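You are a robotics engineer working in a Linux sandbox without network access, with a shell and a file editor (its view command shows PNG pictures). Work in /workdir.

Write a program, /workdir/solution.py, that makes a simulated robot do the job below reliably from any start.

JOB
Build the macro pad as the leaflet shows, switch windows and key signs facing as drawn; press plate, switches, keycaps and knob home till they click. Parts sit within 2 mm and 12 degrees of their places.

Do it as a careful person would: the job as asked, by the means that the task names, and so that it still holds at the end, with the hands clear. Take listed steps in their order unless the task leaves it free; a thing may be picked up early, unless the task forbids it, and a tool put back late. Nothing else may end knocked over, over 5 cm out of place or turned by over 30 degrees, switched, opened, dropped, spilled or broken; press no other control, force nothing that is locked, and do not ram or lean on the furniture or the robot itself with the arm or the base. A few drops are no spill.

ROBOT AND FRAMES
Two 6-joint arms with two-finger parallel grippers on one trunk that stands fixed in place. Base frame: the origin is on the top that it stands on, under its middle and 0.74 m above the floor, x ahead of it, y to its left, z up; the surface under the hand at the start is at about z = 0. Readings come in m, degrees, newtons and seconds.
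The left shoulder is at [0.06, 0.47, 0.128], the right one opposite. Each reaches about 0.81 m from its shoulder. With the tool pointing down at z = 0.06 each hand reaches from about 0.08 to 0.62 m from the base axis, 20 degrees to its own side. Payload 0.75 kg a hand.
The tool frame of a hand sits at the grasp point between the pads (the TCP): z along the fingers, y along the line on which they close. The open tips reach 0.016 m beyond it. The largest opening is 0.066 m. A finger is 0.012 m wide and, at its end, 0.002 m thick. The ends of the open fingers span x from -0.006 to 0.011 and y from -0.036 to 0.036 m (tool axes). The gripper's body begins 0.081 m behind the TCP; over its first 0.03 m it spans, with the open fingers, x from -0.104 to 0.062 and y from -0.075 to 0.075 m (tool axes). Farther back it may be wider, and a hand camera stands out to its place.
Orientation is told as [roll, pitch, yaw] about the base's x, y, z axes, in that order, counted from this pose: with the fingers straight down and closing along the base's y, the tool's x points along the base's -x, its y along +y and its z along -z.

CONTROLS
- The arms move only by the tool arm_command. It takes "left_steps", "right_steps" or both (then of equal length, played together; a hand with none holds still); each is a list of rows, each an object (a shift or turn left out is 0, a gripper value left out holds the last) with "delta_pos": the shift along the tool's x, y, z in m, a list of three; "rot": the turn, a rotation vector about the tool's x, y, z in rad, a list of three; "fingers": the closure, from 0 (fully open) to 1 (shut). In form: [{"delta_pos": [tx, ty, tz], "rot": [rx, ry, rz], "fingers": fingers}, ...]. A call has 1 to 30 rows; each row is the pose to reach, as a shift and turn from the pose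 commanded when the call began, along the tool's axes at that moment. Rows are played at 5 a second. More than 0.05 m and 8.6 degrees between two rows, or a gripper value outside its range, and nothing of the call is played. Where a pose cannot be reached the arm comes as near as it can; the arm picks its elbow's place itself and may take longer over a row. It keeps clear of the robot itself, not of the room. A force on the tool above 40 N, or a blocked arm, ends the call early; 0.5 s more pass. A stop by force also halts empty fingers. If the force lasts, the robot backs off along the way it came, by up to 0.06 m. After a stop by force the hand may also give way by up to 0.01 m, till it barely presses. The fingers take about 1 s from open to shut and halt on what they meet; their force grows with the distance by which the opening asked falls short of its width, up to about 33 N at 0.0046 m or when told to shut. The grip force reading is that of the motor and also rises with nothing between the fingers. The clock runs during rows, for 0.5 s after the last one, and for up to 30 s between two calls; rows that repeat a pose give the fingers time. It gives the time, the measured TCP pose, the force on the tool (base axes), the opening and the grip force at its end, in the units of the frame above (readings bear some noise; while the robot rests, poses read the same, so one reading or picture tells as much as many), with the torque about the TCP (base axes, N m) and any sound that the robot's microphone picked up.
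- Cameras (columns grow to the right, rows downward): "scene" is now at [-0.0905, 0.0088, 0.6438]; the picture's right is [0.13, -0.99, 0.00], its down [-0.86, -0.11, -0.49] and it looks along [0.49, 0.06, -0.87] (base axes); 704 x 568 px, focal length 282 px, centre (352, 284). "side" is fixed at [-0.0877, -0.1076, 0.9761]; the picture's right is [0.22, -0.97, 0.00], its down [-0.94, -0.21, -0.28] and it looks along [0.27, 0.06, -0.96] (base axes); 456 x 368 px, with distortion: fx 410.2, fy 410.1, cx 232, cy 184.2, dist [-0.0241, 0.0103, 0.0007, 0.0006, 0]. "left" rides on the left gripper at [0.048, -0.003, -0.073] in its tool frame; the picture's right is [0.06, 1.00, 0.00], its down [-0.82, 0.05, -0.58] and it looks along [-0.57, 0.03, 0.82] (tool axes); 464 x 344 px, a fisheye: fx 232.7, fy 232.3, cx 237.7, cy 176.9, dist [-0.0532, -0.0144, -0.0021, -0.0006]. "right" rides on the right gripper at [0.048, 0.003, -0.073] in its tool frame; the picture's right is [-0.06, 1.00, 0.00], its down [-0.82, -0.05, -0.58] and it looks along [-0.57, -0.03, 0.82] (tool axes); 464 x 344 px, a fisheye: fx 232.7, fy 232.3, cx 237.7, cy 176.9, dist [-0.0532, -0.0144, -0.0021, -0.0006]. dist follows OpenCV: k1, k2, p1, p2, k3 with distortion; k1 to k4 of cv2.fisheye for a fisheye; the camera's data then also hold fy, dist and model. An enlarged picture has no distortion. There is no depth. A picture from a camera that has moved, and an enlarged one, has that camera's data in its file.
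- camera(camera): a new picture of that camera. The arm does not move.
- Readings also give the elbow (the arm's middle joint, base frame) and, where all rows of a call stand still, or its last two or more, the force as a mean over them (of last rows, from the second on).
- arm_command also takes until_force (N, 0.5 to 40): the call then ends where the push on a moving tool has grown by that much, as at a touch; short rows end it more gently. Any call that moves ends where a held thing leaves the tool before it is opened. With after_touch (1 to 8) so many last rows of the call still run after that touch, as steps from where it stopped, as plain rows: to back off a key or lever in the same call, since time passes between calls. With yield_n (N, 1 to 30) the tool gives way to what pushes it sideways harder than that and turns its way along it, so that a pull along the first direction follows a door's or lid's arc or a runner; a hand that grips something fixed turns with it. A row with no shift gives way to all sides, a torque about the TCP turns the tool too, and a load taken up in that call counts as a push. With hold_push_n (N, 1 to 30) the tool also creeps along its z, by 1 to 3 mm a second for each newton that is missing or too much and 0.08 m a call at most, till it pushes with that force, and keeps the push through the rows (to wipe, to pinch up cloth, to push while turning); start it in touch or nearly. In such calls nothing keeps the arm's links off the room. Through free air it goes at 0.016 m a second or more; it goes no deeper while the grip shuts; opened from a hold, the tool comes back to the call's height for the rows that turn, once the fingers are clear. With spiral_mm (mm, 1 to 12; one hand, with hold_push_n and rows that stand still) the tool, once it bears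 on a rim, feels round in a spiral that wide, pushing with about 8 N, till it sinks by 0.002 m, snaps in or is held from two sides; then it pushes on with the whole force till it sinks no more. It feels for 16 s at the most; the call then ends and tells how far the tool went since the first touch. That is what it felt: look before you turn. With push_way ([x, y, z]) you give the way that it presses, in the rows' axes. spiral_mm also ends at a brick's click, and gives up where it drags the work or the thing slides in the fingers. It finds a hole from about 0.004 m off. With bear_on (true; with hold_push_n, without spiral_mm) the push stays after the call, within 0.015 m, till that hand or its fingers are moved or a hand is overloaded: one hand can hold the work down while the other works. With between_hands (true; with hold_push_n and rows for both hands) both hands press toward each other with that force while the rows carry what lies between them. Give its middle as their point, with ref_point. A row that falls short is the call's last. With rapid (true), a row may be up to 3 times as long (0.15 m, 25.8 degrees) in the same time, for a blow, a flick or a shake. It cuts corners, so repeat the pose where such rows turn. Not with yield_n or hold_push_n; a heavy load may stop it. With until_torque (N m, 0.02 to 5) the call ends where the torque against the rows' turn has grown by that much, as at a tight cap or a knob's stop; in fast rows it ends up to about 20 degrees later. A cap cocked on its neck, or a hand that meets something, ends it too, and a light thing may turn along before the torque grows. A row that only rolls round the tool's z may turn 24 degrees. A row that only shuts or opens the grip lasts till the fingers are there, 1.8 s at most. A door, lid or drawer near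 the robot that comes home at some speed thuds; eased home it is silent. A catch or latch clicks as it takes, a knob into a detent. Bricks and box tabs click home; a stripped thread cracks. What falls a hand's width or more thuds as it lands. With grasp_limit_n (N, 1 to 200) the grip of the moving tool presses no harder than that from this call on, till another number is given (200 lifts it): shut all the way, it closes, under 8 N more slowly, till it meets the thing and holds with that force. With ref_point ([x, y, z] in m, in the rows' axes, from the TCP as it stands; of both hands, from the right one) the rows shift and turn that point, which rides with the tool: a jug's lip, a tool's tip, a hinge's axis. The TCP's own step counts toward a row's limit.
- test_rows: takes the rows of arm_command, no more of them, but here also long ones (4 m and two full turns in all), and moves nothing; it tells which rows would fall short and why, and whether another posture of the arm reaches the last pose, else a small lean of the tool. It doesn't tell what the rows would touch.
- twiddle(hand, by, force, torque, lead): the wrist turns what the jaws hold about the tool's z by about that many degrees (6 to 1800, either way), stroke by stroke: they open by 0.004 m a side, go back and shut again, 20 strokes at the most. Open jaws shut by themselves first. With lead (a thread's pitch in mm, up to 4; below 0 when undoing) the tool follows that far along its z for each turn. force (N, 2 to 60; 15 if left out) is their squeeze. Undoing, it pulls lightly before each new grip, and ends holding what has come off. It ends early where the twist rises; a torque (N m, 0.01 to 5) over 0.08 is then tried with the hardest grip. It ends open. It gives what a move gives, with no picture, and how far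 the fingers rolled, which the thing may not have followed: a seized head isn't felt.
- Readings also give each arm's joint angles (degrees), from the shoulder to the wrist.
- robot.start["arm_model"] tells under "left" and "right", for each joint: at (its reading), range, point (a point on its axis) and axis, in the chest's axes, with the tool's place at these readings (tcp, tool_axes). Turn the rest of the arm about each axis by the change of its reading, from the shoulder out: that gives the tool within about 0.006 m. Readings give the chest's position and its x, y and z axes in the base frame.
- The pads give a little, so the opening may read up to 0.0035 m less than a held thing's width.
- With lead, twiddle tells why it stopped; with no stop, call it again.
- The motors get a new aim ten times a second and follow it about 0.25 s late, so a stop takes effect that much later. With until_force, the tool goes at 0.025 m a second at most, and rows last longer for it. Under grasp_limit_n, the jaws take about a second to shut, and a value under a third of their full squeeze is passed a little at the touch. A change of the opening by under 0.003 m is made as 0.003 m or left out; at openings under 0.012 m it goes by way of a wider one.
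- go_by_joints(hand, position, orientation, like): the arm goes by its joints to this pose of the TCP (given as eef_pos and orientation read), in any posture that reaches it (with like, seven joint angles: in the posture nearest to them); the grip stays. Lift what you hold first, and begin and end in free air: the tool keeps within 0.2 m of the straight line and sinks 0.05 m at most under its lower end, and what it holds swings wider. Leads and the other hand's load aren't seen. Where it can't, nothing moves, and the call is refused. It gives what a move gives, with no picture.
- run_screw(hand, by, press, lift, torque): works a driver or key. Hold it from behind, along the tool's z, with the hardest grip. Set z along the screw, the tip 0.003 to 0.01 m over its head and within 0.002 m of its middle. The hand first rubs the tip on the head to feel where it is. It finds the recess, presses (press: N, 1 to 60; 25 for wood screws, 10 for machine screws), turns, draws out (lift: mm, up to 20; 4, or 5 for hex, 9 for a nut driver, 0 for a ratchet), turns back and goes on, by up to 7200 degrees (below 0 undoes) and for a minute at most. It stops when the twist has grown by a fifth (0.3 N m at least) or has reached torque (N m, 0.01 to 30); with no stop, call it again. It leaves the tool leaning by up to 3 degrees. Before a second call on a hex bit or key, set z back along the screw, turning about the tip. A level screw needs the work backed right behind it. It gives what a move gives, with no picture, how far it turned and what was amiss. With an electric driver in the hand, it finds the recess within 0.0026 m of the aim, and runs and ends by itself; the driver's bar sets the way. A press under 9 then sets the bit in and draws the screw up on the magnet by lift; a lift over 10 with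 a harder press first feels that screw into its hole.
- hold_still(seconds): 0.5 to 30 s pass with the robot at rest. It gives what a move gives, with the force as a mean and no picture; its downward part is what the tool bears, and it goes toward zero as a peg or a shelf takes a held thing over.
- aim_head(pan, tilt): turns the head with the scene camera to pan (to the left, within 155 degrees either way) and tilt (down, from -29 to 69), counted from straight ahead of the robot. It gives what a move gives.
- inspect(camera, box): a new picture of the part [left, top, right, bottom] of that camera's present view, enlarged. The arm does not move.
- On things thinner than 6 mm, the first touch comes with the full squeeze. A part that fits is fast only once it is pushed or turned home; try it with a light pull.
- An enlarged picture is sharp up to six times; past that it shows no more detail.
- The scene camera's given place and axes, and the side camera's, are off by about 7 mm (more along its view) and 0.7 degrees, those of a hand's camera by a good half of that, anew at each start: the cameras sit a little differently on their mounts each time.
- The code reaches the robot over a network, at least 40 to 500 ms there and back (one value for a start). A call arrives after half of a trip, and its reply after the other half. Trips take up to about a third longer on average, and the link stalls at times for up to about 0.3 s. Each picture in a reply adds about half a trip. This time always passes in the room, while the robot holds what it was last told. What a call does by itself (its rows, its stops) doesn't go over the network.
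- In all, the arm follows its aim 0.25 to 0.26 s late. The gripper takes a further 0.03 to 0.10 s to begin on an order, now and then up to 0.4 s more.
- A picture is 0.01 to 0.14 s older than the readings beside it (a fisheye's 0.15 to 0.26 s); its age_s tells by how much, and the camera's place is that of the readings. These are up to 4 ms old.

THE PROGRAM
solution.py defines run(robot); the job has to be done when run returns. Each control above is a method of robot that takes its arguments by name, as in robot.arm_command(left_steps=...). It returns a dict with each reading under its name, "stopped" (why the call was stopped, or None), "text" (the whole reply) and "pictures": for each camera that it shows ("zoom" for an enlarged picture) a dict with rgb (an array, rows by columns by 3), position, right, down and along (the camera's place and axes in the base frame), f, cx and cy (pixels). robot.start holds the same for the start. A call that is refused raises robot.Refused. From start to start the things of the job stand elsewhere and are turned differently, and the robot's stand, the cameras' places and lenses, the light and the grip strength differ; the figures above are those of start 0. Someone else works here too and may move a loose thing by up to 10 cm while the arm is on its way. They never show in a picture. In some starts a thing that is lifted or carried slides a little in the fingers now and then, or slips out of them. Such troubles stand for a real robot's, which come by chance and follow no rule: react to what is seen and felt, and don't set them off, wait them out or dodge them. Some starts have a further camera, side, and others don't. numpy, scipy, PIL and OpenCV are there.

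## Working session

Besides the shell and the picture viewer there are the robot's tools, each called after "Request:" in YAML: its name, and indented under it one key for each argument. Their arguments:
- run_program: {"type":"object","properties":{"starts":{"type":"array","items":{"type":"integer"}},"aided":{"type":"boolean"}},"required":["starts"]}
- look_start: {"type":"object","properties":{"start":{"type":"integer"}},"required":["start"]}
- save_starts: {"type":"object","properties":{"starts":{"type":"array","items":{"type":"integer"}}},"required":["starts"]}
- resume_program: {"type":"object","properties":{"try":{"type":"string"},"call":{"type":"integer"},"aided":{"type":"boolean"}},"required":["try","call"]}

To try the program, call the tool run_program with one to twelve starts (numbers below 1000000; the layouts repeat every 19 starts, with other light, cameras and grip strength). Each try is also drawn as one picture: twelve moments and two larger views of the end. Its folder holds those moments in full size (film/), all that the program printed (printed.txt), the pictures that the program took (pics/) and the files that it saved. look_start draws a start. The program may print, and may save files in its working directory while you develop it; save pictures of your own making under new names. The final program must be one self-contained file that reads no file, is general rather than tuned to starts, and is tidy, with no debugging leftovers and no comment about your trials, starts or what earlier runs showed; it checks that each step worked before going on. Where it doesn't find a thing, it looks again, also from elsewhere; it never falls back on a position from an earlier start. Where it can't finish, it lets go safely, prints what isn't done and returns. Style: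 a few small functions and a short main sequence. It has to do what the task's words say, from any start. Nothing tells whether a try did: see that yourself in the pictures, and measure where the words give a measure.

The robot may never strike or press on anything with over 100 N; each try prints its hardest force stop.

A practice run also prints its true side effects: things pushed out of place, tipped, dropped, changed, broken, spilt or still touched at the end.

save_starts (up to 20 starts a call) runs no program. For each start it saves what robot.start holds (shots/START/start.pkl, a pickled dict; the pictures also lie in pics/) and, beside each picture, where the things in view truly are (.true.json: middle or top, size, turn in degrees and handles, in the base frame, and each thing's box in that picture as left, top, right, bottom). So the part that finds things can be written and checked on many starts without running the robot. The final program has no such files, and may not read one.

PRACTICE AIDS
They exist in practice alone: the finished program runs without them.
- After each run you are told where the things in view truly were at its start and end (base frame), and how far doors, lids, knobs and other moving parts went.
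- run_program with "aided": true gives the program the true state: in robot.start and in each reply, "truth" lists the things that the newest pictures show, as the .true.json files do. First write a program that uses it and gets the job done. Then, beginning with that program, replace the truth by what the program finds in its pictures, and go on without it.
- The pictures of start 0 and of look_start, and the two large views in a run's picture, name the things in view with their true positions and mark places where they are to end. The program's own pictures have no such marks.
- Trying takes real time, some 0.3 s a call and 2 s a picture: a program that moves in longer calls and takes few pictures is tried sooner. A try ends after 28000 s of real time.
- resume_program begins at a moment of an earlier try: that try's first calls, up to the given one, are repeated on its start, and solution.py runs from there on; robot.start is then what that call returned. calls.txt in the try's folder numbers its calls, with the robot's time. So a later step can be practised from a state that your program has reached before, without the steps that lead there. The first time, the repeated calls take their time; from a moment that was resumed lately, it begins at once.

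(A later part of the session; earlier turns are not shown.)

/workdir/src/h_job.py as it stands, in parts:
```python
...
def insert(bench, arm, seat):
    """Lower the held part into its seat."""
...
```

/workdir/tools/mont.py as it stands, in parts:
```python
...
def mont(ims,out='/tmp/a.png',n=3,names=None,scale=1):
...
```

Request:
run_program:
  starts: [79,78,80,75,62,66,67,71,72,73,77,82]

```text
start 79: the program ran to its end; ended at 2466 s after 1482 calls; force stops 0; side effects: none; picture: runs/046_start79/film.png
truly, at the start (base frame, m): green circuit board middle [0.145, 0.184, 0.021], turned -174.0 degrees; brass switch plate middle [0.3, 0.195, 0.018], turned -90.0 degrees; red pad switch middle [0.383, 0.008, 0.009], turned 61.0 degrees; red pad switch middle [0.364, -0.111, 0.019], turned -164.0 degrees; red pad switch middle [0.417, -0.157, 0.008], turned 151.0 degrees; red pad switch middle [0.38, -0.292, 0.009], turned 179.0 degrees; blue pad switch middle [0.316, -0.13, 0.019], turned -90.0 degrees; blue pad switch middle [0.331, 0.036, 0.019], turned 50.0 degrees; blue pad switch middle [0.316, -0.039, 0.019], turned 141.0 degrees; blue pad switch middle [0.268, -0.235, 0.019], turned 2.0 degrees; white pad keycap middle [0.145, -0.162, 0.016], turned -19.0 degrees; green pad keycap middle [0.225, -0.185, 0.016], turned -153.0 degrees; teal pad keycap middle [0.107, -0.267, 0.006], turned -90.0 degrees; purple pad keycap middle [0.109, -0.115, 0.006], turned -135.0 degrees; red pad keycap middle [0.224, -0.258, 0.016], turned 144.0 degrees; yellow pad keycap middle [-0.005, -0.074, 0.006], turned 40.0 degrees
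truly, at the end (base frame, m): green circuit board middle [0.239, -0.001, 0.033], turned -90.0 degrees; brass switch plate middle [0.239, -0.001, 0.028], turned -90.0 degrees; red pad switch middle [0.23, 0.023, 0.03], turned -90.0 degrees; red pad switch middle [0.23, 0.042, 0.03], turned -90.0 degrees; red pad switch middle [0.23, 0.004, 0.03], turned -90.0 degrees; red pad switch middle [0.23, 0.061, 0.03], turned -90.0 degrees; blue pad switch middle [0.249, -0.043, 0.03], turned -90.0 degrees; blue pad switch middle [0.23, -0.043, 0.03], turned -90.0 degrees; blue pad switch middle [0.23, -0.024, 0.03], turned -90.0 degrees; blue pad switch middle [0.23, -0.062, 0.03], turned -90.0 degrees; white pad keycap middle [0.23, 0.061, 0.041], turned -90.0 degrees; green pad keycap middle [0.23, 0.042, 0.041], turned -90.0 degrees; teal pad keycap middle [0.23, 0.023, 0.041], turned -89.0 degrees; purple pad keycap middle [0.23, 0.004, 0.041], turned -90.0 degrees; red pad keycap middle [0.23, -0.024, 0.041], turned -90.0 degrees; yellow pad keycap middle [0.23, -0.043, 0.041], turned -90.0 degrees
Done 19 calls 1477 cpu 460

start 78: the program ran to its end; ended at 2132 s after 1333 calls; force stops 1, the hardest at 42 N; side effects: none; picture: runs/046_start78/film.png
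truly, at the start (base frame, m): green circuit board middle [0.178, 0.259, 0.021], turned -18.0 degrees; brass switch plate middle [0.3, 0.245, 0.018], turned -90.0 degrees; red pad switch middle [0.38, -0.129, 0.007], turned 3.0 degrees; red pad switch middle [0.385, 0.094, 0.009], turned -67.0 degrees; red pad switch middle [0.315, -0.131, 0.019], turned -15.0 degrees; red pad switch middle [0.289, -0.262, 0.008], turned -4.0 degrees; blue pad switch middle [0.343, 0.142, 0.019], turned 77.0 degrees; blue pad switch middle [0.387, -0.145, 0.008], turned 93.0 degrees; blue pad switch middle [0.356, 0.053, 0.019], turned 79.0 degrees; blue pad switch middle [0.417, -0.205, 0.007], turned 45.0 degrees; white pad keycap middle [0.042, -0.083, 0.006], turned -83.0 degrees; green pad keycap middle [0.143, -0.143, 0.016], turned 158.0 degrees; teal pad keycap middle [0.22, -0.294, 0.006], turned 84.0 degrees; purple pad keycap middle [0.179, 0.022, 0.016], turned -100.0 degrees; red pad keycap middle [0.108, -0.239, 0.006], turned -170.0 degrees; yellow pad keycap middle [0.063, -0.143, 0.006], turned 59.0 degrees
truly, at the end (base frame, m): green circuit board middle [0.24, 0.05, 0.033], turned -90.0 degrees; brass switch plate middle [0.24, 0.05, 0.028], turned -90.0 degrees; red pad switch middle [0.23, 0.055, 0.03], turned -90.0 degrees; red pad switch middle [0.23, 0.112, 0.03], turned -90.0 degrees; red pad switch middle [0.23, 0.093, 0.03], turned -90.0 degrees; red pad switch middle [0.23, 0.074, 0.03], turned -90.0 degrees; blue pad switch middle [0.23, 0.026, 0.03], turned -90.0 degrees; blue pad switch middle [0.23, -0.012, 0.03], turned -90.0 degrees; blue pad switch middle [0.23, 0.007, 0.03], turned -90.0 degrees; blue pad switch middle [0.249, 0.007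, 0.03], turned -90.0 degrees; white pad keycap middle [0.23, 0.112, 0.041], turned -91.0 degrees; green pad keycap middle [0.23, 0.093, 0.041], turned -90.0 degrees; teal pad keycap middle [0.23, 0.074, 0.041], turned -90.0 degrees; purple pad keycap middle [0.23, 0.055, 0.041], turned -90.0 degrees; red pad keycap middle [0.23, 0.026, 0.041], turned -90.0 degrees; yellow pad keycap middle [0.23, 0.007, 0.041], turned -90.0 degrees
Done 19 calls 1330 cpu 413

start 80: the program ran to its end; ended at 3248 s after 2092 calls; force stops 2, the hardest at 43 N; side effects: none; picture: runs/046_start80/film.png
truly, at the start (base frame, m): green circuit board middle [0.184, 0.246, 0.021], turned 13.0 degrees; brass switch plate middle [0.35, 0.295, 0.018], turned -90.0 degrees; red pad switch middle [0.374, 0.008, 0.019], turned -147.0 degrees; red pad switch middle [0.323, -0.04, 0.018], turned 109.0 degrees; red pad switch middle [0.367, 0.139, 0.019], turned 57.0 degrees; red pad switch middle [0.374, -0.151, 0.017], turned 99.0 degrees; blue pad switch middle [0.437, 0.021, 0.009], turned -147.0 degrees; blue pad switch middle [0.436, -0.047, 0.008], turned 156.0 degrees; blue pad switch middle [0.454, -0.05, 0.007], turned -22.0 degrees; blue pad switch middle [0.367, -0.127, 0.017], turned 92.0 degrees; white pad keycap middle [0.161, -0.132, 0.006], turned -170.0 degrees; green pad keycap middle [0.241, -0.119, 0.016], turned 98.0 degrees; teal pad keycap middle [0.291, -0.176, 0.016], turned 41.0 degrees; purple pad keycap middle [0.291, -0.137, 0.016], turned 143.0 degrees; red pad keycap middle [0.199, -0.238, 0.006], turned 160.0 degrees; yellow pad keycap middle [0.129, 0.028, 0.006], turned -89.0 degrees
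truly, at the end (base frame, m): green circuit board middle [0.289, 0.101, 0.033], turned -90.0 degrees; brass switch plate middle [0.289, 0.1, 0.028], turned -90.0 degrees; red pad switch middle [0.28, 0.143, 0.03], turned -90.0 degrees; red pad switch middle [0.28, 0.124, 0.03], turned -90.0 degrees; red pad switch middle [0.28, 0.162, 0.03], turned -90.0 degrees; red pad switch middle [0.28, 0.105, 0.03], turned -90.0 degrees; blue pad switch middle [0.28, 0.077, 0.03], turned -90.0 degrees; blue pad switch middle [0.28, 0.058, 0.03], turned -91.0 degrees; blue pad switch middle [0.28, 0.038, 0.03], turned -90.0 degrees; blue pad switch middle [0.299, 0.058, 0.03], turned -90.0 degrees; white pad keycap middle [0.28, 0.162, 0.041], turned -90.0 degrees; green pad keycap middle [0.28, 0.143, 0.041], turned -91.0 degrees; teal pad keycap middle [0.28, 0.124, 0.041], turned -90.0 degrees; purple pad keycap middle [0.28, 0.105, 0.041], turned -89.0 degrees; red pad keycap middle [0.28, 0.077, 0.041], turned -90.0 degrees; yellow pad keycap middle [0.28, 0.058, 0.041], turned -91.0 degrees
Done 19 calls 2084 cpu 862

start 75: the program ran to its end; ended at 2585 s after 1589 calls; force stops 2, the hardest at 44 N; side effects: none; picture: runs/046_start75/film.png
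truly, at the start (base frame, m): green circuit board middle [0.226, 0.229, 0.025], turned -14.0 degrees; brass switch plate middle [0.35, 0.245, 0.018], turned -90.0 degrees; red pad switch middle [0.433, -0.043, 0.009], turned -60.0 degrees; red pad switch middle [0.44, -0.135, 0.009], turned 100.0 degrees; red pad switch middle [0.374, -0.078, 0.018], turned 173.0 degrees; red pad switch middle [0.432, -0.24, 0.008], turned 0.0 degrees; blue pad switch middle [0.368, 0.025, 0.019], turned -106.0 degrees; blue pad switch middle [0.343, -0.048, 0.018], turned -88.0 degrees; blue pad switch middle [0.415, 0.04, 0.019], turned -114.0 degrees; blue pad switch middle [0.327, -0.239, 0.019], turned 139.0 degrees; white pad keycap middle [0.272, -0.166, 0.016], turned -67.0 degrees; green pad keycap middle [0.116, -0.04, 0.006], turned -101.0 degrees; teal pad keycap middle [0.051, -0.208, 0.006], turned 100.0 degrees; purple pad keycap middle [0.228, 0.017, 0.016], turned 10.0 degrees; red pad keycap middle [0.202, -0.311, 0.006], turned -113.0 degrees; yellow pad keycap middle [0.201, -0.134, 0.016], turned 146.0 degrees
truly, at the end (base frame, m): green circuit board middle [0.29, 0.051, 0.033], turned -90.0 degrees; brass switch plate middle [0.29, 0.051, 0.028], turned -90.0 degrees; red pad switch middle [0.28, 0.093, 0.03], turned -90.0 degrees; red pad switch middle [0.281, 0.074, 0.03], turned -90.0 degrees; red pad switch middle [0.281, 0.055, 0.03], turned -90.0 degrees; red pad switch middle [0.28, 0.112, 0.03], turned -91.0 degrees; blue pad switch middle [0.281, 0.008, 0.03], turned -90.0 degrees; blue pad switch middle [0.3, 0.008, 0.03], turned -89.0 degrees; blue pad switch middle [0.281, -0.011, 0.03], turned -90.0 degrees; blue pad switch middle [0.281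, 0.027, 0.03], turned -89.0 degrees; white pad keycap middle [0.28, 0.112, 0.041], turned -91.0 degrees; green pad keycap middle [0.28, 0.093, 0.041], turned -90.0 degrees; teal pad keycap middle [0.281, 0.074, 0.041], turned -90.0 degrees; purple pad keycap middle [0.281, 0.055, 0.041], turned -90.0 degrees; red pad keycap middle [0.281, 0.027, 0.041], turned -90.0 degrees; yellow pad keycap middle [0.281, 0.008, 0.041], turned -90.0 degrees
Done 19 calls 1586 cpu 591

start 62: the program ran to its end; ended at 1895 s after 1364 calls; force stops 0; side effects: none; picture: runs/046_start62/film.png
truly, at the start (base frame, m): green circuit board middle [0.16, 0.21, 0.016], turned -76.0 degrees; brass switch plate middle [0.35, 0.195, 0.018], turned -90.0 degrees; red pad switch middle [0.412, -0.053, 0.019], turned -25.0 degrees; red pad switch middle [0.374, -0.061, 0.019], turned -97.0 degrees; red pad switch middle [0.377, 0.091, 0.019], turned 64.0 degrees; red pad switch middle [0.323, -0.141, 0.019], turned -54.0 degrees; blue pad switch middle [0.437, -0.115, 0.008], turned -18.0 degrees; blue pad switch middle [0.361, -0.093, 0.019], turned -107.0 degrees; blue pad switch middle [0.434, 0.096, 0.007], turned -128.0 degrees; blue pad switch middle [0.335, -0.226, 0.018], turned -122.0 degrees; white pad keycap middle [0.212, -0.102, 0.016], turned -57.0 degrees; green pad keycap middle [0.181, -0.186, 0.01], turned 1.0 degrees; teal pad keycap middle [0.235, -0.348, 0.006], turned 19.0 degrees; purple pad keycap middle [0.054, -0.112, 0.006], turned 95.0 degrees; red pad keycap middle [0.143, -0.277, 0.006], turned -35.0 degrees; yellow pad keycap middle [0.202, 0.009, 0.016], turned 81.0 degrees
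truly, at the end (base frame, m): green circuit board middle [0.29, 0.001, 0.033], turned -90.0 degrees; brass switch plate middle [0.29, 0.0, 0.028], turned -90.0 degrees; red pad switch middle [0.28, 0.043, 0.03], turned -90.0 degrees; red pad switch middle [0.281, 0.005, 0.03], turned -90.0 degrees; red pad switch middle [0.28, 0.062, 0.03], turned -89.0 degrees; red pad switch middle [0.281, 0.024, 0.03], turned -89.0 degrees; blue pad switch middle [0.281, -0.043, 0.03], turned -90.0 degrees; blue pad switch middle [0.281, -0.023, 0.03], turned -90.0 degrees; blue pad switch middle [0.281, -0.062, 0.03], turned -89.0 degrees; blue pad switch middle [0.3, -0.042, 0.03], turned -90.0 degrees; white pad keycap middle [0.28, 0.062, 0.041], turned -89.0 degrees; green pad keycap middle [0.28, 0.043, 0.041], turned -89.0 degrees; teal pad keycap middle [0.281, 0.024, 0.041], turned -90.0 degrees; purple pad keycap middle [0.281, 0.005, 0.041], turned -90.0 degrees; red pad keycap middle [0.281, -0.023, 0.041], turned -89.0 degrees; yellow pad keycap middle [0.281, -0.043, 0.041], turned -90.0 degrees
Done 19 calls 1362 cpu 484

start 66: the program ran to its end; ended at 1968 s after 1471 calls; force stops 1, the hardest at 42 N; side effects: none; picture: runs/046_start66/film.png
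truly, at the start (base frame, m): green circuit board middle [0.205, -0.003, 0.021], turned -94.0 degrees; brass switch plate middle [0.35, 0.245, 0.018], turned -90.0 degrees; red pad switch middle [0.456, -0.071, 0.007], turned 84.0 degrees; red pad switch middle [0.328, -0.071, 0.018], turned 85.0 degrees; red pad switch middle [0.437, 0.0, 0.009], turned 175.0 degrees; red pad switch middle [0.418, -0.227, 0.019], turned -10.0 degrees; blue pad switch middle [0.432, 0.213, 0.009], turned 122.0 degrees; blue pad switch middle [0.344, -0.03, 0.019], turned 147.0 degrees; blue pad switch middle [0.415, 0.054, 0.019], turned 72.0 degrees; blue pad switch middle [0.306, -0.061, 0.019], turned -173.0 degrees; white pad keycap middle [0.138, -0.077, 0.006], turned 79.0 degrees; green pad keycap middle [0.232, -0.12, 0.016], turned 36.0 degrees; teal pad keycap middle [0.237, -0.21, 0.016], turned 0.0 degrees; purple pad keycap middle [0.261, -0.081, 0.016], turned -177.0 degrees; red pad keycap middle [0.249, -0.251, 0.01], turned -177.0 degrees; yellow pad keycap middle [0.191, -0.103, 0.016], turned 147.0 degrees
truly, at the end (base frame, m): green circuit board middle [0.29, 0.05, 0.033], turned -90.0 degrees; brass switch plate middle [0.29, 0.05, 0.028], turned -90.0 degrees; red pad switch middle [0.28, 0.074, 0.03], turned -90.0 degrees; red pad switch middle [0.28, 0.055, 0.03], turned -90.0 degrees; red pad switch middle [0.28, 0.112, 0.03], turned -90.0 degrees; red pad switch middle [0.28, 0.093, 0.03], turned -90.0 degrees; blue pad switch middle [0.3, 0.007, 0.03], turned -90.0 degrees; blue pad switch middle [0.281, 0.007, 0.03], turned -89.0 degrees; blue pad switch middle [0.281, -0.012, 0.03], turned -90.0 degrees; blue pad switch middle [0.281, 0.026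, 0.03], turned -90.0 degrees; white pad keycap middle [0.28, 0.112, 0.041], turned -89.0 degrees; green pad keycap middle [0.28, 0.093, 0.041], turned -89.0 degrees; teal pad keycap middle [0.28, 0.074, 0.041], turned -90.0 degrees; purple pad keycap middle [0.28, 0.055, 0.041], turned -90.0 degrees; red pad keycap middle [0.281, 0.026, 0.041], turned -89.0 degrees; yellow pad keycap middle [0.281, 0.007, 0.041], turned -89.0 degrees
Done 19 calls 1467 cpu 416

start 67: the program ran to its end; ended at 1838 s after 1378 calls; force stops 0; side effects: none; picture: runs/046_start67/film.png
truly, at the start (base frame, m): green circuit board middle [0.157, 0.252, 0.021], turned -144.0 degrees; brass switch plate middle [0.3, 0.195, 0.018], turned -90.0 degrees; red pad switch middle [0.347, 0.061, 0.019], turned 79.0 degrees; red pad switch middle [0.309, -0.019, 0.019], turned -131.0 degrees; red pad switch middle [0.386, -0.216, 0.009], turned 150.0 degrees; red pad switch middle [0.392, -0.286, 0.008], turned -4.0 degrees; blue pad switch middle [0.307, -0.073, 0.019], turned 91.0 degrees; blue pad switch middle [0.313, -0.134, 0.019], turned -130.0 degrees; blue pad switch middle [0.34, -0.094, 0.019], turned -9.0 degrees; blue pad switch middle [0.272, -0.335, 0.008], turned -95.0 degrees; white pad keycap middle [0.104, -0.178, 0.006], turned 50.0 degrees; green pad keycap middle [0.093, -0.066, 0.006], turned 123.0 degrees; teal pad keycap middle [0.067, -0.284, 0.006], turned -177.0 degrees; purple pad keycap middle [0.155, 0.019, 0.016], turned -171.0 degrees; red pad keycap middle [0.187, -0.289, 0.016], turned 121.0 degrees; yellow pad keycap middle [0.212, -0.229, 0.016], turned -42.0 degrees
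truly, at the end (base frame, m): green circuit board middle [0.24, 0.001, 0.033], turned -90.0 degrees; brass switch plate middle [0.239, 0.001, 0.028], turned -90.0 degrees; red pad switch middle [0.23, 0.043, 0.03], turned -90.0 degrees; red pad switch middle [0.23, 0.024, 0.03], turned -90.0 degrees; red pad switch middle [0.23, 0.063, 0.03], turned -90.0 degrees; red pad switch middle [0.23, 0.005, 0.03], turned -90.0 degrees; blue pad switch middle [0.23, -0.042, 0.03], turned -90.0 degrees; blue pad switch middle [0.23, -0.061, 0.03], turned -90.0 degrees; blue pad switch middle [0.23, -0.023, 0.03], turned -90.0 degrees; blue pad switch middle [0.249, -0.042, 0.03], turned -90.0 degrees; white pad keycap middle [0.23, 0.063, 0.041], turned -90.0 degrees; green pad keycap middle [0.23, 0.043, 0.041], turned -90.0 degrees; teal pad keycap middle [0.23, 0.024, 0.041], turned -90.0 degrees; purple pad keycap middle [0.23, 0.005, 0.041], turned -89.0 degrees; red pad keycap middle [0.23, -0.023, 0.041], turned -90.0 degrees; yellow pad keycap middle [0.23, -0.042, 0.041], turned -90.0 degrees
Done 19 calls 1376 cpu 400

start 71: the program ran to its end; ended at 2335 s after 1623 calls; force stops 0; side effects: none; picture: runs/046_start71/film.png
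truly, at the start (base frame, m): green circuit board middle [0.187, 0.169, 0.021], turned 108.0 degrees; brass switch plate middle [0.35, 0.245, 0.018], turned -90.0 degrees; red pad switch middle [0.36, -0.03, 0.019], turned -6.0 degrees; red pad switch middle [0.412, -0.095, 0.019], turned -17.0 degrees; red pad switch middle [0.354, 0.006, 0.019], turned 100.0 degrees; red pad switch middle [0.413, -0.18, 0.019], turned 92.0 degrees; blue pad switch middle [0.402, 0.085, 0.019], turned 41.0 degrees; blue pad switch middle [0.453, -0.156, 0.007], turned 150.0 degrees; blue pad switch middle [0.432, -0.001, 0.009], turned -79.0 degrees; blue pad switch middle [0.295, -0.28, 0.007], turned -54.0 degrees; white pad keycap middle [0.16, -0.02, 0.006], turned 6.0 degrees; green pad keycap middle [0.137, -0.153, 0.006], turned -89.0 degrees; teal pad keycap middle [0.136, -0.219, 0.006], turned -41.0 degrees; purple pad keycap middle [0.225, -0.165, 0.016], turned 159.0 degrees; red pad keycap middle [0.227, -0.281, 0.006], turned -52.0 degrees; yellow pad keycap middle [0.196, 0.006, 0.016], turned -33.0 degrees
truly, at the end (base frame, m): green circuit board middle [0.29, 0.05, 0.033], turned -90.0 degrees; brass switch plate middle [0.29, 0.05, 0.028], turned -90.0 degrees; red pad switch middle [0.28, 0.093, 0.03], turned -90.0 degrees; red pad switch middle [0.28, 0.055, 0.03], turned -90.0 degrees; red pad switch middle [0.28, 0.112, 0.03], turned -90.0 degrees; red pad switch middle [0.28, 0.074, 0.03], turned -90.0 degrees; blue pad switch middle [0.28, 0.026, 0.03], turned -90.0 degrees; blue pad switch middle [0.299, 0.008, 0.03], turned -90.0 degrees; blue pad switch middle [0.28, 0.007, 0.03], turned -90.0 degrees; blue pad switch middle [0.28, -0.012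, 0.03], turned -90.0 degrees; white pad keycap middle [0.28, 0.112, 0.041], turned -90.0 degrees; green pad keycap middle [0.28, 0.093, 0.041], turned -90.0 degrees; teal pad keycap middle [0.28, 0.074, 0.041], turned -92.0 degrees; purple pad keycap middle [0.28, 0.055, 0.041], turned -90.0 degrees; red pad keycap middle [0.28, 0.026, 0.041], turned -90.0 degrees; yellow pad keycap middle [0.28, 0.007, 0.041], turned -90.0 degrees
Done 19 calls 1620 cpu 416

start 72: the program ran to its end; ended at 2057 s after 1418 calls; force stops 3, the hardest at 42 N; side effects: none; picture: runs/046_start72/film.png
truly, at the start (base frame, m): green circuit board middle [0.265, 0.229, 0.027], turned 51.0 degrees; brass switch plate middle [0.35, 0.195, 0.018], turned -90.0 degrees; red pad switch middle [0.388, 0.088, 0.019], turned -25.0 degrees; red pad switch middle [0.325, -0.181, 0.018], turned 99.0 degrees; red pad switch middle [0.45, -0.177, 0.008], turned -35.0 degrees; red pad switch middle [0.409, -0.253, 0.018], turned 152.0 degrees; blue pad switch middle [0.419, -0.096, 0.019], turned -65.0 degrees; blue pad switch middle [0.411, -0.063, 0.019], turned -21.0 degrees; blue pad switch middle [0.359, -0.059, 0.019], turned 78.0 degrees; blue pad switch middle [0.33, -0.228, 0.019], turned 44.0 degrees; white pad keycap middle [0.222, -0.062, 0.016], turned -82.0 degrees; green pad keycap middle [0.216, -0.105, 0.016], turned 52.0 degrees; teal pad keycap middle [0.206, -0.271, 0.016], turned 154.0 degrees; purple pad keycap middle [0.274, -0.2, 0.016], turned 94.0 degrees; red pad keycap middle [0.16, -0.316, 0.006], turned 72.0 degrees; yellow pad keycap middle [0.162, -0.113, 0.006], turned -143.0 degrees
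truly, at the end (base frame, m): green circuit board middle [0.29, 0.0, 0.033], turned -90.0 degrees; brass switch plate middle [0.29, 0.0, 0.028], turned -90.0 degrees; red pad switch middle [0.28, 0.062, 0.03], turned -90.0 degrees; red pad switch middle [0.28, 0.004, 0.03], turned -90.0 degrees; red pad switch middle [0.28, 0.023, 0.03], turned -90.0 degrees; red pad switch middle [0.28, 0.043, 0.03], turned -90.0 degrees; blue pad switch middle [0.28, -0.024, 0.03], turned -90.0 degrees; blue pad switch middle [0.28, -0.062, 0.03], turned -90.0 degrees; blue pad switch middle [0.28, -0.043, 0.03], turned -90.0 degrees; blue pad switch middle [0.299, -0.043, 0.03], turned -90.0 degrees; white pad keycap middle [0.28, 0.062, 0.041], turned -90.0 degrees; green pad keycap middle [0.28, 0.043, 0.041], turned -90.0 degrees; teal pad keycap middle [0.28, 0.023, 0.041], turned -90.0 degrees; purple pad keycap middle [0.28, 0.004, 0.041], turned -89.0 degrees; red pad keycap middle [0.28, -0.024, 0.041], turned -90.0 degrees; yellow pad keycap middle [0.28, -0.043, 0.041], turned -90.0 degrees
Done 19 calls 1416 cpu 476

start 73: the program ran to its end; ended at 1941 s after 1363 calls; force stops 0; side effects: none; picture: runs/046_start73/film.png
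truly, at the start (base frame, m): green circuit board middle [0.205, 0.267, 0.023], turned 35.0 degrees; brass switch plate middle [0.35, 0.245, 0.018], turned -90.0 degrees; red pad switch middle [0.344, 0.055, 0.019], turned -46.0 degrees; red pad switch middle [0.375, -0.162, 0.019], turned -57.0 degrees; red pad switch middle [0.348, 0.0, 0.019], turned 146.0 degrees; red pad switch middle [0.4, -0.295, 0.008], turned -112.0 degrees; blue pad switch middle [0.437, 0.049, 0.009], turned 49.0 degrees; blue pad switch middle [0.418, 0.092, 0.019], turned 24.0 degrees; blue pad switch middle [0.353, 0.101, 0.019], turned -180.0 degrees; blue pad switch middle [0.375, -0.207, 0.018], turned -94.0 degrees; white pad keycap middle [0.092, -0.112, 0.006], turned -166.0 degrees; green pad keycap middle [0.234, 0.044, 0.016], turned 166.0 degrees; teal pad keycap middle [0.137, -0.245, 0.006], turned -121.0 degrees; purple pad keycap middle [0.204, 0.144, 0.016], turned 26.0 degrees; red pad keycap middle [0.219, -0.271, 0.006], turned -132.0 degrees; yellow pad keycap middle [0.211, -0.01, 0.016], turned -141.0 degrees
truly, at the end (base frame, m): green circuit board middle [0.29, 0.05, 0.033], turned -90.0 degrees; brass switch plate middle [0.29, 0.05, 0.028], turned -90.0 degrees; red pad switch middle [0.281, 0.093, 0.03], turned -90.0 degrees; red pad switch middle [0.281, 0.074, 0.03], turned -90.0 degrees; red pad switch middle [0.281, 0.112, 0.03], turned -90.0 degrees; red pad switch middle [0.281, 0.055, 0.03], turned -90.0 degrees; blue pad switch middle [0.281, 0.007, 0.03], turned -90.0 degrees; blue pad switch middle [0.281, 0.026, 0.03], turned -90.0 degrees; blue pad switch middle [0.281, -0.012, 0.03], turned -89.0 degrees; blue pad switch middle [0.3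, 0.007, 0.03], turned -90.0 degrees; white pad keycap middle [0.281, 0.112, 0.041], turned -90.0 degrees; green pad keycap middle [0.281, 0.093, 0.041], turned -90.0 degrees; teal pad keycap middle [0.281, 0.074, 0.041], turned -90.0 degrees; purple pad keycap middle [0.281, 0.055, 0.041], turned -90.0 degrees; red pad keycap middle [0.281, 0.026, 0.041], turned -90.0 degrees; yellow pad keycap middle [0.281, 0.007, 0.041], turned -90.0 degrees
Done 19 calls 1361 cpu 352

start 77: the program ran to its end; ended at 2056 s after 1428 calls; force stops 1, the hardest at 41 N; side effects: none; picture: runs/046_start77/film.png
truly, at the start (base frame, m): green circuit board middle [0.179, 0.251, 0.02], turned -161.0 degrees; brass switch plate middle [0.35, 0.245, 0.018], turned -90.0 degrees; red pad switch middle [0.361, 0.052, 0.019], turned -53.0 degrees; red pad switch middle [0.434, 0.133, 0.009], turned -47.0 degrees; red pad switch middle [0.41, -0.068, 0.019], turned -98.0 degrees; red pad switch middle [0.404, -0.308, 0.008], turned 7.0 degrees; blue pad switch middle [0.41, -0.105, 0.019], turned 162.0 degrees; blue pad switch middle [0.334, -0.063, 0.019], turned 62.0 degrees; blue pad switch middle [0.378, -0.043, 0.019], turned 152.0 degrees; blue pad switch middle [0.321, -0.172, 0.017], turned -10.0 degrees; white pad keycap middle [0.222, 0.097, 0.016], turned -90.0 degrees; green pad keycap middle [0.169, -0.143, 0.006], turned -78.0 degrees; teal pad keycap middle [0.162, -0.286, 0.006], turned -145.0 degrees; purple pad keycap middle [0.122, -0.094, 0.006], turned -178.0 degrees; red pad keycap middle [0.301, -0.298, 0.006], turned -131.0 degrees; yellow pad keycap middle [0.21, -0.19, 0.016], turned -159.0 degrees
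truly, at the end (base frame, m): green circuit board middle [0.289, 0.051, 0.033], turned -90.0 degrees; brass switch plate middle [0.29, 0.05, 0.028], turned -90.0 degrees; red pad switch middle [0.28, 0.112, 0.03], turned -90.0 degrees; red pad switch middle [0.28, 0.074, 0.03], turned -90.0 degrees; red pad switch middle [0.28, 0.093, 0.03], turned -90.0 degrees; red pad switch middle [0.28, 0.055, 0.03], turned -89.0 degrees; blue pad switch middle [0.28, -0.012, 0.03], turned -89.0 degrees; blue pad switch middle [0.28, 0.026, 0.03], turned -90.0 degrees; blue pad switch middle [0.28, 0.007, 0.03], turned -90.0 degrees; blue pad switch middle [0.299, 0.007, 0.03], turned -90.0 degrees; white pad keycap middle [0.28, 0.112, 0.041], turned -90.0 degrees; green pad keycap middle [0.28, 0.093, 0.041], turned -90.0 degrees; teal pad keycap middle [0.28, 0.074, 0.041], turned -90.0 degrees; purple pad keycap middle [0.28, 0.055, 0.041], turned -89.0 degrees; red pad keycap middle [0.28, 0.026, 0.041], turned -90.0 degrees; yellow pad keycap middle [0.28, 0.007, 0.041], turned -90.0 degrees
Done 19 calls 1426 cpu 354

start 82: the program ran to its end; ended at 1805 s after 1358 calls; force stops 1, the hardest at 42 N; side effects: none; picture: runs/046_start82/film.png
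truly, at the start (base frame, m): green circuit board middle [0.257, 0.332, 0.028], turned 22.0 degrees; brass switch plate middle [0.35, 0.295, 0.018], turned -90.0 degrees; red pad switch middle [0.329, -0.03, 0.019], turned -108.0 degrees; red pad switch middle [0.431, 0.114, 0.008], turned -82.0 degrees; red pad switch middle [0.393, -0.116, 0.021], turned -90.0 degrees; red pad switch middle [0.456, -0.144, 0.008], turned -113.0 degrees; blue pad switch middle [0.356, 0.032, 0.019], turned 47.0 degrees; blue pad switch middle [0.349, -0.072, 0.021], turned -90.0 degrees; blue pad switch middle [0.396, -0.003, 0.019], turned -72.0 degrees; blue pad switch middle [0.305, -0.111, 0.019], turned 123.0 degrees; white pad keycap middle [0.115, -0.141, 0.006], turned 136.0 degrees; green pad keycap middle [0.24, -0.061, 0.016], turned -1.0 degrees; teal pad keycap middle [0.172, -0.221, 0.006], turned 174.0 degrees; purple pad keycap middle [0.212, 0.048, 0.016], turned -92.0 degrees; red pad keycap middle [0.267, -0.219, 0.006], turned 180.0 degrees; yellow pad keycap middle [0.209, 0.17, 0.016], turned 7.0 degrees
truly, at the end (base frame, m): green circuit board middle [0.289, 0.101, 0.033], turned -90.0 degrees; brass switch plate middle [0.289, 0.101, 0.028], turned -90.0 degrees; red pad switch middle [0.28, 0.143, 0.03], turned -90.0 degrees; red pad switch middle [0.28, 0.105, 0.03], turned -90.0 degrees; red pad switch middle [0.28, 0.162, 0.03], turned -90.0 degrees; red pad switch middle [0.28, 0.124, 0.03], turned -90.0 degrees; blue pad switch middle [0.28, 0.077, 0.03], turned -90.0 degrees; blue pad switch middle [0.299, 0.058, 0.03], turned -90.0 degrees; blue pad switch middle [0.28, 0.039, 0.03], turned -90.0 degrees; blue pad switch middle [0.28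, 0.058, 0.03], turned -90.0 degrees; white pad keycap middle [0.28, 0.162, 0.041], turned -90.0 degrees; green pad keycap middle [0.28, 0.143, 0.041], turned -90.0 degrees; teal pad keycap middle [0.28, 0.124, 0.041], turned -91.0 degrees; purple pad keycap middle [0.28, 0.105, 0.041], turned -90.0 degrees; red pad keycap middle [0.28, 0.077, 0.041], turned -90.0 degrees; yellow pad keycap middle [0.28, 0.058, 0.041], turned -89.0 degrees
Done 19 calls 1353 cpu 363
```

```bash
cd /workdir; python3 tools/sum.py 046 2>&1 | cut -c1-260 | head -120; cat tools/mont.py
```

```text
62 ['Done 19 calls 1362 cpu 484'] {'survey': 4, 'scan': 35, 'spiral': 7, 'set': 5}
66 ['Done 19 calls 1467 cpu 416'] {'survey': 2, 'scan': 30, 'set': 8, 'spiral': 2, 'blocked': 1}
      5:REFUSED@506 REFUSED 506 go_by_joints it found no way there;
      5:it is not where it was seen@567
      5:REFUSED@675 REFUSED 675 go_by_joints it found no way there;
      11:it is too far off for this hand to press@1021
      12:it is too far off for this hand to press@1087
      16:something is in the fingers' way@1290
      17:STOP@1389 the force on the tool passed its limit at 42 N (th
      17:it has not clicked@1389
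67 ['Done 19 calls 1376 cpu 400'] {'survey': 4, 'scan': 38, 'spiral': 6, 'set': 1}
71 ['Done 19 calls 1620 cpu 416'] {'survey': 2, 'scan': 30, 'set': 11, 'spiral': 4}
      3:it has shifted in the fingers@245
      4:it is too far off for this hand to press@357
      5:it has shifted in the fingers@406
      10:REFUSED@931 REFUSED 931 go_by_joints it found no way there;
      11:it is too far off for this hand to press@1047
      12:it is too far off for this hand to press@1109
      13:it has shifted in the fingers@1165
72 ['Done 19 calls 1416 cpu 476'] {'survey': 5, 'scan': 43, 'spiral': 7, 'set': 3}
      11:STOP@767 the force on the tool passed its limit at 40 N (th
      11:it has not clicked@767
      16:it is too far off for this hand to press@1048
      16:STOP@1067 the force on the tool passed its limit at 42 N (th
      16:it has not clicked@1067
      17:STOP@1137 the force on the tool passed its limit at 42 N (th
      17:it has not clicked@1137
      18:it is not where it was seen@1175
      ... 12
73 ['Done 19 calls 1361 cpu 352'] {'survey': 2, 'scan': 24, 'spiral': 10, 'set': 3}
75 ['Done 19 calls 1586 cpu 591'] {'survey': 5, 'scan': 38, 'spiral': 3, 'set': 9}
      2:it is too far off for this hand to press@270
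      3:the fingers do not close on it@306
      5:REFUSED@655 REFUSED 655 go_by_joints it found no way there;
      8:the fingers do not close on it@848
      10:it has shifted in the fingers@1068
      10:STOP@1132 the force on the tool passed its limit at 44 N (th
      10:it has not clicked@1132
      12:it is too far off for this hand to press@1241
      ... 9
77 ['Done 19 calls 1426 cpu 354'] {'survey': 1, 'scan': 27, 'spiral': 5, 'set': 7}
      3:the hand does not get there@243
      14:STOP@1093 the force on the tool passed its limit at 41 N (th
      14:it has not clicked@1093
78 ['Done 19 calls 1330 cpu 413'] {'survey': 2, 'scan': 27, 'spiral': 7, 'set': 7, 'blocked': 1}
      3:REFUSED@229 REFUSED 229 go_by_joints it found no way there;
      3:it is too far off for this hand to press@266
      10:something is in the fingers' way@845
      14:STOP@1124 the force on the tool passed its limit at 42 N (th
      14:it has not clicked@1124
79 ['Done 19 calls 1477 cpu 460'] {'survey': 5, 'scan': 44, 'spiral': 5, 'set': 4}
      7:the hand does not get there@504
      15:REFUSED@927 REFUSED 927 go_by_joints it found no way there;
      15:STOP@928 the held thing left the tool
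      15:heard: thud@928
      15:stopped (right hand): the held thing left the tool; the comm@925
      15:REFUSED@986 REFUSED 986 go_by_joints it found no way there;
      15:REFUSED@987 REFUSED 987 go_by_joints it found no way there;
      18:it is not where it was seen@1274
      ... 10
80 ['Done 19 calls 2084 cpu 862'] {'survey': 6, 'scan': 74, 'spiral': 6, 'set': 14, 'blocked': 1}
      4:REFUSED@253 REFUSED 253 go_by_joints it found no way there;
      5:it is not where it was seen@376
      5:heard: pop@487
      6:it does not go in@603
      8:REFUSED@756 REFUSED 756 go_by_joints it found no way there;
      8:something is in the fingers' way@822
      9:it is not where it was seen@1074
      10:it is not where it was seen@1321
      ... 20
82 ['Done 19 calls 1353 cpu 363'] {'survey': 1, 'scan': 27, 'spiral': 7, 'set': 5, 'blocked': 1}
      7:it has shifted in the fingers@502
      7:REFUSED@506 REFUSED 506 go_by_joints it found no way there;
      10:something is in the fingers' way@741
      12:it is too far off for this hand to press@914
      14:it is too far off for this hand to press@1014
      15:STOP@1106 the force on the tool passed its limit at 42 N (th
      15:it has not clicked@1106
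      18:REFUSED@1237 REFUSED 1237 go_by_joints it found no way there
      ... 10
again board 12 [0.75 0.76 0.82 0.88 0.9 ]
again cap 104 [0.33 0.54 0.83 0.91 0.94]
again knob 29 [0.16 0.2  0.4  0.53 0.53]
again plate 12 [0.76 0.77 0.81 0.83 0.84]
again switch 159 [0.15 0.4  0.73 0.95 0.97]
again white 26 [0.13 0.29 0.61 0.8  0.81]
click cap {'press14': 11, 'press21': 46, 'press36': 2, 'push': 20, 'spiral': 5}
click knob {'press21': 7, 'press28': 3, 'push': 2}
click plate {'press14': 1, 'press21': 11}
click switch {'pad': 1, 'press14': 33, 'push': 21, 'reach': 4, 'spiral': 26, 'touch': 12}
click white {'press14': 2, 'press21': 8, 'push': 1, 'reach': 1}
held board 24 [0.68 0.72 0.82 0.9  0.91]
held cap 186 [0.52 0.67 0.76 0.85 0.9 ]
held knob 26 [0.57 0.57 0.6  0.68 0.69]
held plate 24 [0.79 0.81 0.86 0.9  0.9 ]
held switch 252 [0.46 0.65 0.76 0.86 0.9 ]
held white 31 [0.46 0.55 0.7  0.8  0.88]
off board 12 [0.7  0.86 1.6  2.58 2.8 ]
off cap 100 [0.2 0.3 0.7 1.4 1.7]
off knob 12 [0.3  0.3  0.75 1.89 2.  ]
off plate 12 [0.6  0.66 1.15 1.83 2.  ]
off switch 100 [0.1 0.2 0.5 0.8 1.2]
off white 14 [0.5  0.5  1.   1.77 1.9 ]
pad board 24 [0.74 0.75 0.81 0.86 0.87]
pad cap 187 [0.64 0.71 0.78 0.83 0.86]
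pad knob 24 [0.72 0.73 0.78 0.85 0.85]
pad plate 24 [0.66 0.73 0.77 0.82 0.84]
pad switch 205 [0.65 0.7  0.76 0.83 0.86]
pad white 26 [0.72 0.72 0.78 0.82 0.82]
seated board 12 [0.75 0.77 0.82 0.87 0.88]
seated cap 100 [0.62 0.75 0.87 0.94 0.95]
seated knob 12 [0.64 0.64 0.68 0.72 0.73]
seated plate 12 [0.8  0.81 0.9  0.93 0.93]
seated switch 100 [0.63 0.66 0.79 0.91 0.96]
seated white 14 [0.81 0.82 0.9  0.94 0.95]
settle 695 [ 1.  1.  1.  9. 12.]
import sys,pickle,numpy as np,cv2
from PIL import Image
def mont(ims,out='/tmp/a.png',n=3,names=None,scale=1):
    h=max(i.shape[0] for i in ims); w=max(i.shape[1] for i in ims)
    M=np.zeros((h*((len(ims)+n-1)//n),w*n,3),'u1')
    for i,im in enumerate(ims):
        im=np.ascontiguousarray(im).copy()
        if im.ndim==2: im=np.dstack([im]*3)
        if names: cv2.putText(im,str(names[i]),(3,14),0,0.5,(255,255,0),1)
        M[i//n*h:i//n*h+im.shape[0],i%n*w:i%n*w+im.shape[1]]=im
    if scale!=1: M=cv2.resize(M,None,fx=scale,fy=scale,interpolation=cv2.INTER_AREA if scale<1 else cv2.INTER_CUBIC)
    Image.fromarray(M).save(out)
if __name__=='__main__':
    L=pickle.load(open(sys.argv[1]+'/log.pkl','rb'))
    sel=eval('np.r_['+sys.argv[2]+']') if len(sys.argv)>2 else range(len(L))
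    L=[L[i] for i in sel]
    mont([l['pic']['rgb'] for l in L],names=[f"{i} {l['name']}" for i,l in zip(sel,L)],n=int(sys.argv[3]) if len(sys.argv)>3 else 3,scale=float(sys.argv[4]) if len(sys.argv)>4 else 1)
```

```bash
cd /workdir; python3 - <<'E'
import sys,glob; sys.path.insert(0,'tools')
from mont import mont
from PIL import Image; import numpy as np
fs=sorted(glob.glob('runs/046_start*/end.png'))
mont([np.array(Image.open(f).convert('RGB')) for f in fs],n=2,names=[f.split('/')[1] for f in fs],scale=1)
E
for s in 80 79 72 75 82; do echo == $s; grep -n "^[a-z ]*: \|STOP\|HEARD.*\(thud\|pop\)\|Not done" runs/046_start$s/log.txt | cut -c1-150; done
```

```text
== 80
142:red switch: it is not where it was seen
179:   HEARD 487 heard: pop
225:blue switch: it does not go in
299:blue switch: something is in the fingers' way
351:blue switch: it is not where it was seen
417:white cap: it is not where it was seen
426:white cap: it is not where it was seen
431:white cap: it is not where it was seen
464:   STOP 1449 arm_command stopped in row 4 (left hand): the force on the tool passed its limit at 43 N (the readings are from after the 
466:white cap: it has not clicked
498:   STOP 1514 arm_command stopped in row 4 (left hand): the force on the tool passed its limit at 42 N (the readings are from after the 
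513:teal cap: the hand does not get there
554:purple cap: the hand does not get there
598:red cap: it is too far off for this hand to press
== 79
73:   STOP 202 arm_command stopped in row 7 (right hand): it sank and bears again, or is held from two sides
115:   STOP 311 arm_command stopped in row 8 (left hand): it sank and bears again, or is held from two sides
193:blue switch: the hand does not get there
236:   STOP 623 arm_command stopped in row 10 (right hand): it sank and bears again, or is held from two sides
365:   STOP 928 go_by_joints stopped (right hand): the held thing left the tool
366:   HEARD 928 heard: thud
367:yellow cap: stopped (right hand): the held thing left the tool; the commanded pose is now the measured one
468:knob: it is not where it was seen
478:knob: the fingers do not close on it
489:knob: it is not where it was seen
== 72
74:   STOP 186 arm_command stopped in row 8 (left hand): it sank and bears again, or is held from two sides
94:   STOP 237 arm_command stopped in row 10 (right hand): it sank and bears again, or is held from two sides
207:   STOP 550 arm_command stopped in row 8 (right hand): it sank and bears again, or is held from two sides
228:   STOP 603 arm_command stopped in row 8 (right hand): it sank and bears again, or is held from two sides
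300:   STOP 767 arm_command stopped in row 7 (right hand): the force on the tool passed its limit at 40 N (the readings are from after the
302:green cap: it has not clicked
325:   STOP 838 arm_command stopped in row 10 (right hand): it sank and bears again, or is held from two sides
415:orange cap: it is too far off for this hand to press
424:   STOP 1067 arm_command stopped in row 6 (right hand): the force on the tool passed its limit at 42 N (the readings are from after the
426:orange cap: it has not clicked
458:   STOP 1137 arm_command stopped in row 6 (right hand): the force on the tool passed its limit at 42 N (the readings are from after the
460:pink cap: it has not clicked
476:knob: it is not where it was seen
484:knob: it is not where it was seen
497:knob: it is not where it was seen
512:knob: the fingers do not close on it
519:knob: it is not where it was seen
== 75
88:red switch: it is too far off for this hand to press
104:red switch: the fingers do not close on it
274:blue switch: the fingers do not close on it
345:white cap: it has shifted in the fingers
371:   STOP 1132 arm_command stopped in row 4 (left hand): the force on the tool passed its limit at 44 N (the readings are from after the 
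373:white cap: it has not clicked
419:teal cap: it is too far off for this hand to press
428:   STOP 1260 arm_command stopped in row 6 (left hand): the force on the tool passed its limit at 43 N (the readings are from after the 
464:   STOP 1341 arm_command stopped in row 7 (right hand): it sank and bears again, or is held from two sides
== 82
100:   STOP 275 arm_command stopped in row 8 (left hand): it sank and bears again, or is held from two sides
149:   STOP 432 arm_command stopped in row 10 (left hand): it sank and bears again, or is held from two sides
169:   STOP 469 arm_command stopped in row 10 (left hand): it sank and bears again, or is held from two sides
185:blue switch: it has shifted in the fingers
225:   STOP 636 arm_command stopped in row 9 (left hand): it sank and bears again, or is held from two sides
263:white cap: something is in the fingers' way
325:teal cap: it is too far off for this hand to press
373:red cap: it is too far off for this hand to press
404:   STOP 1106 arm_command stopped in row 5 (left hand): the force on the tool passed its limit at 42 N (the readings are from after the 
406:yellow cap: it has not clicked
473:knob: it is not where it was seen
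```

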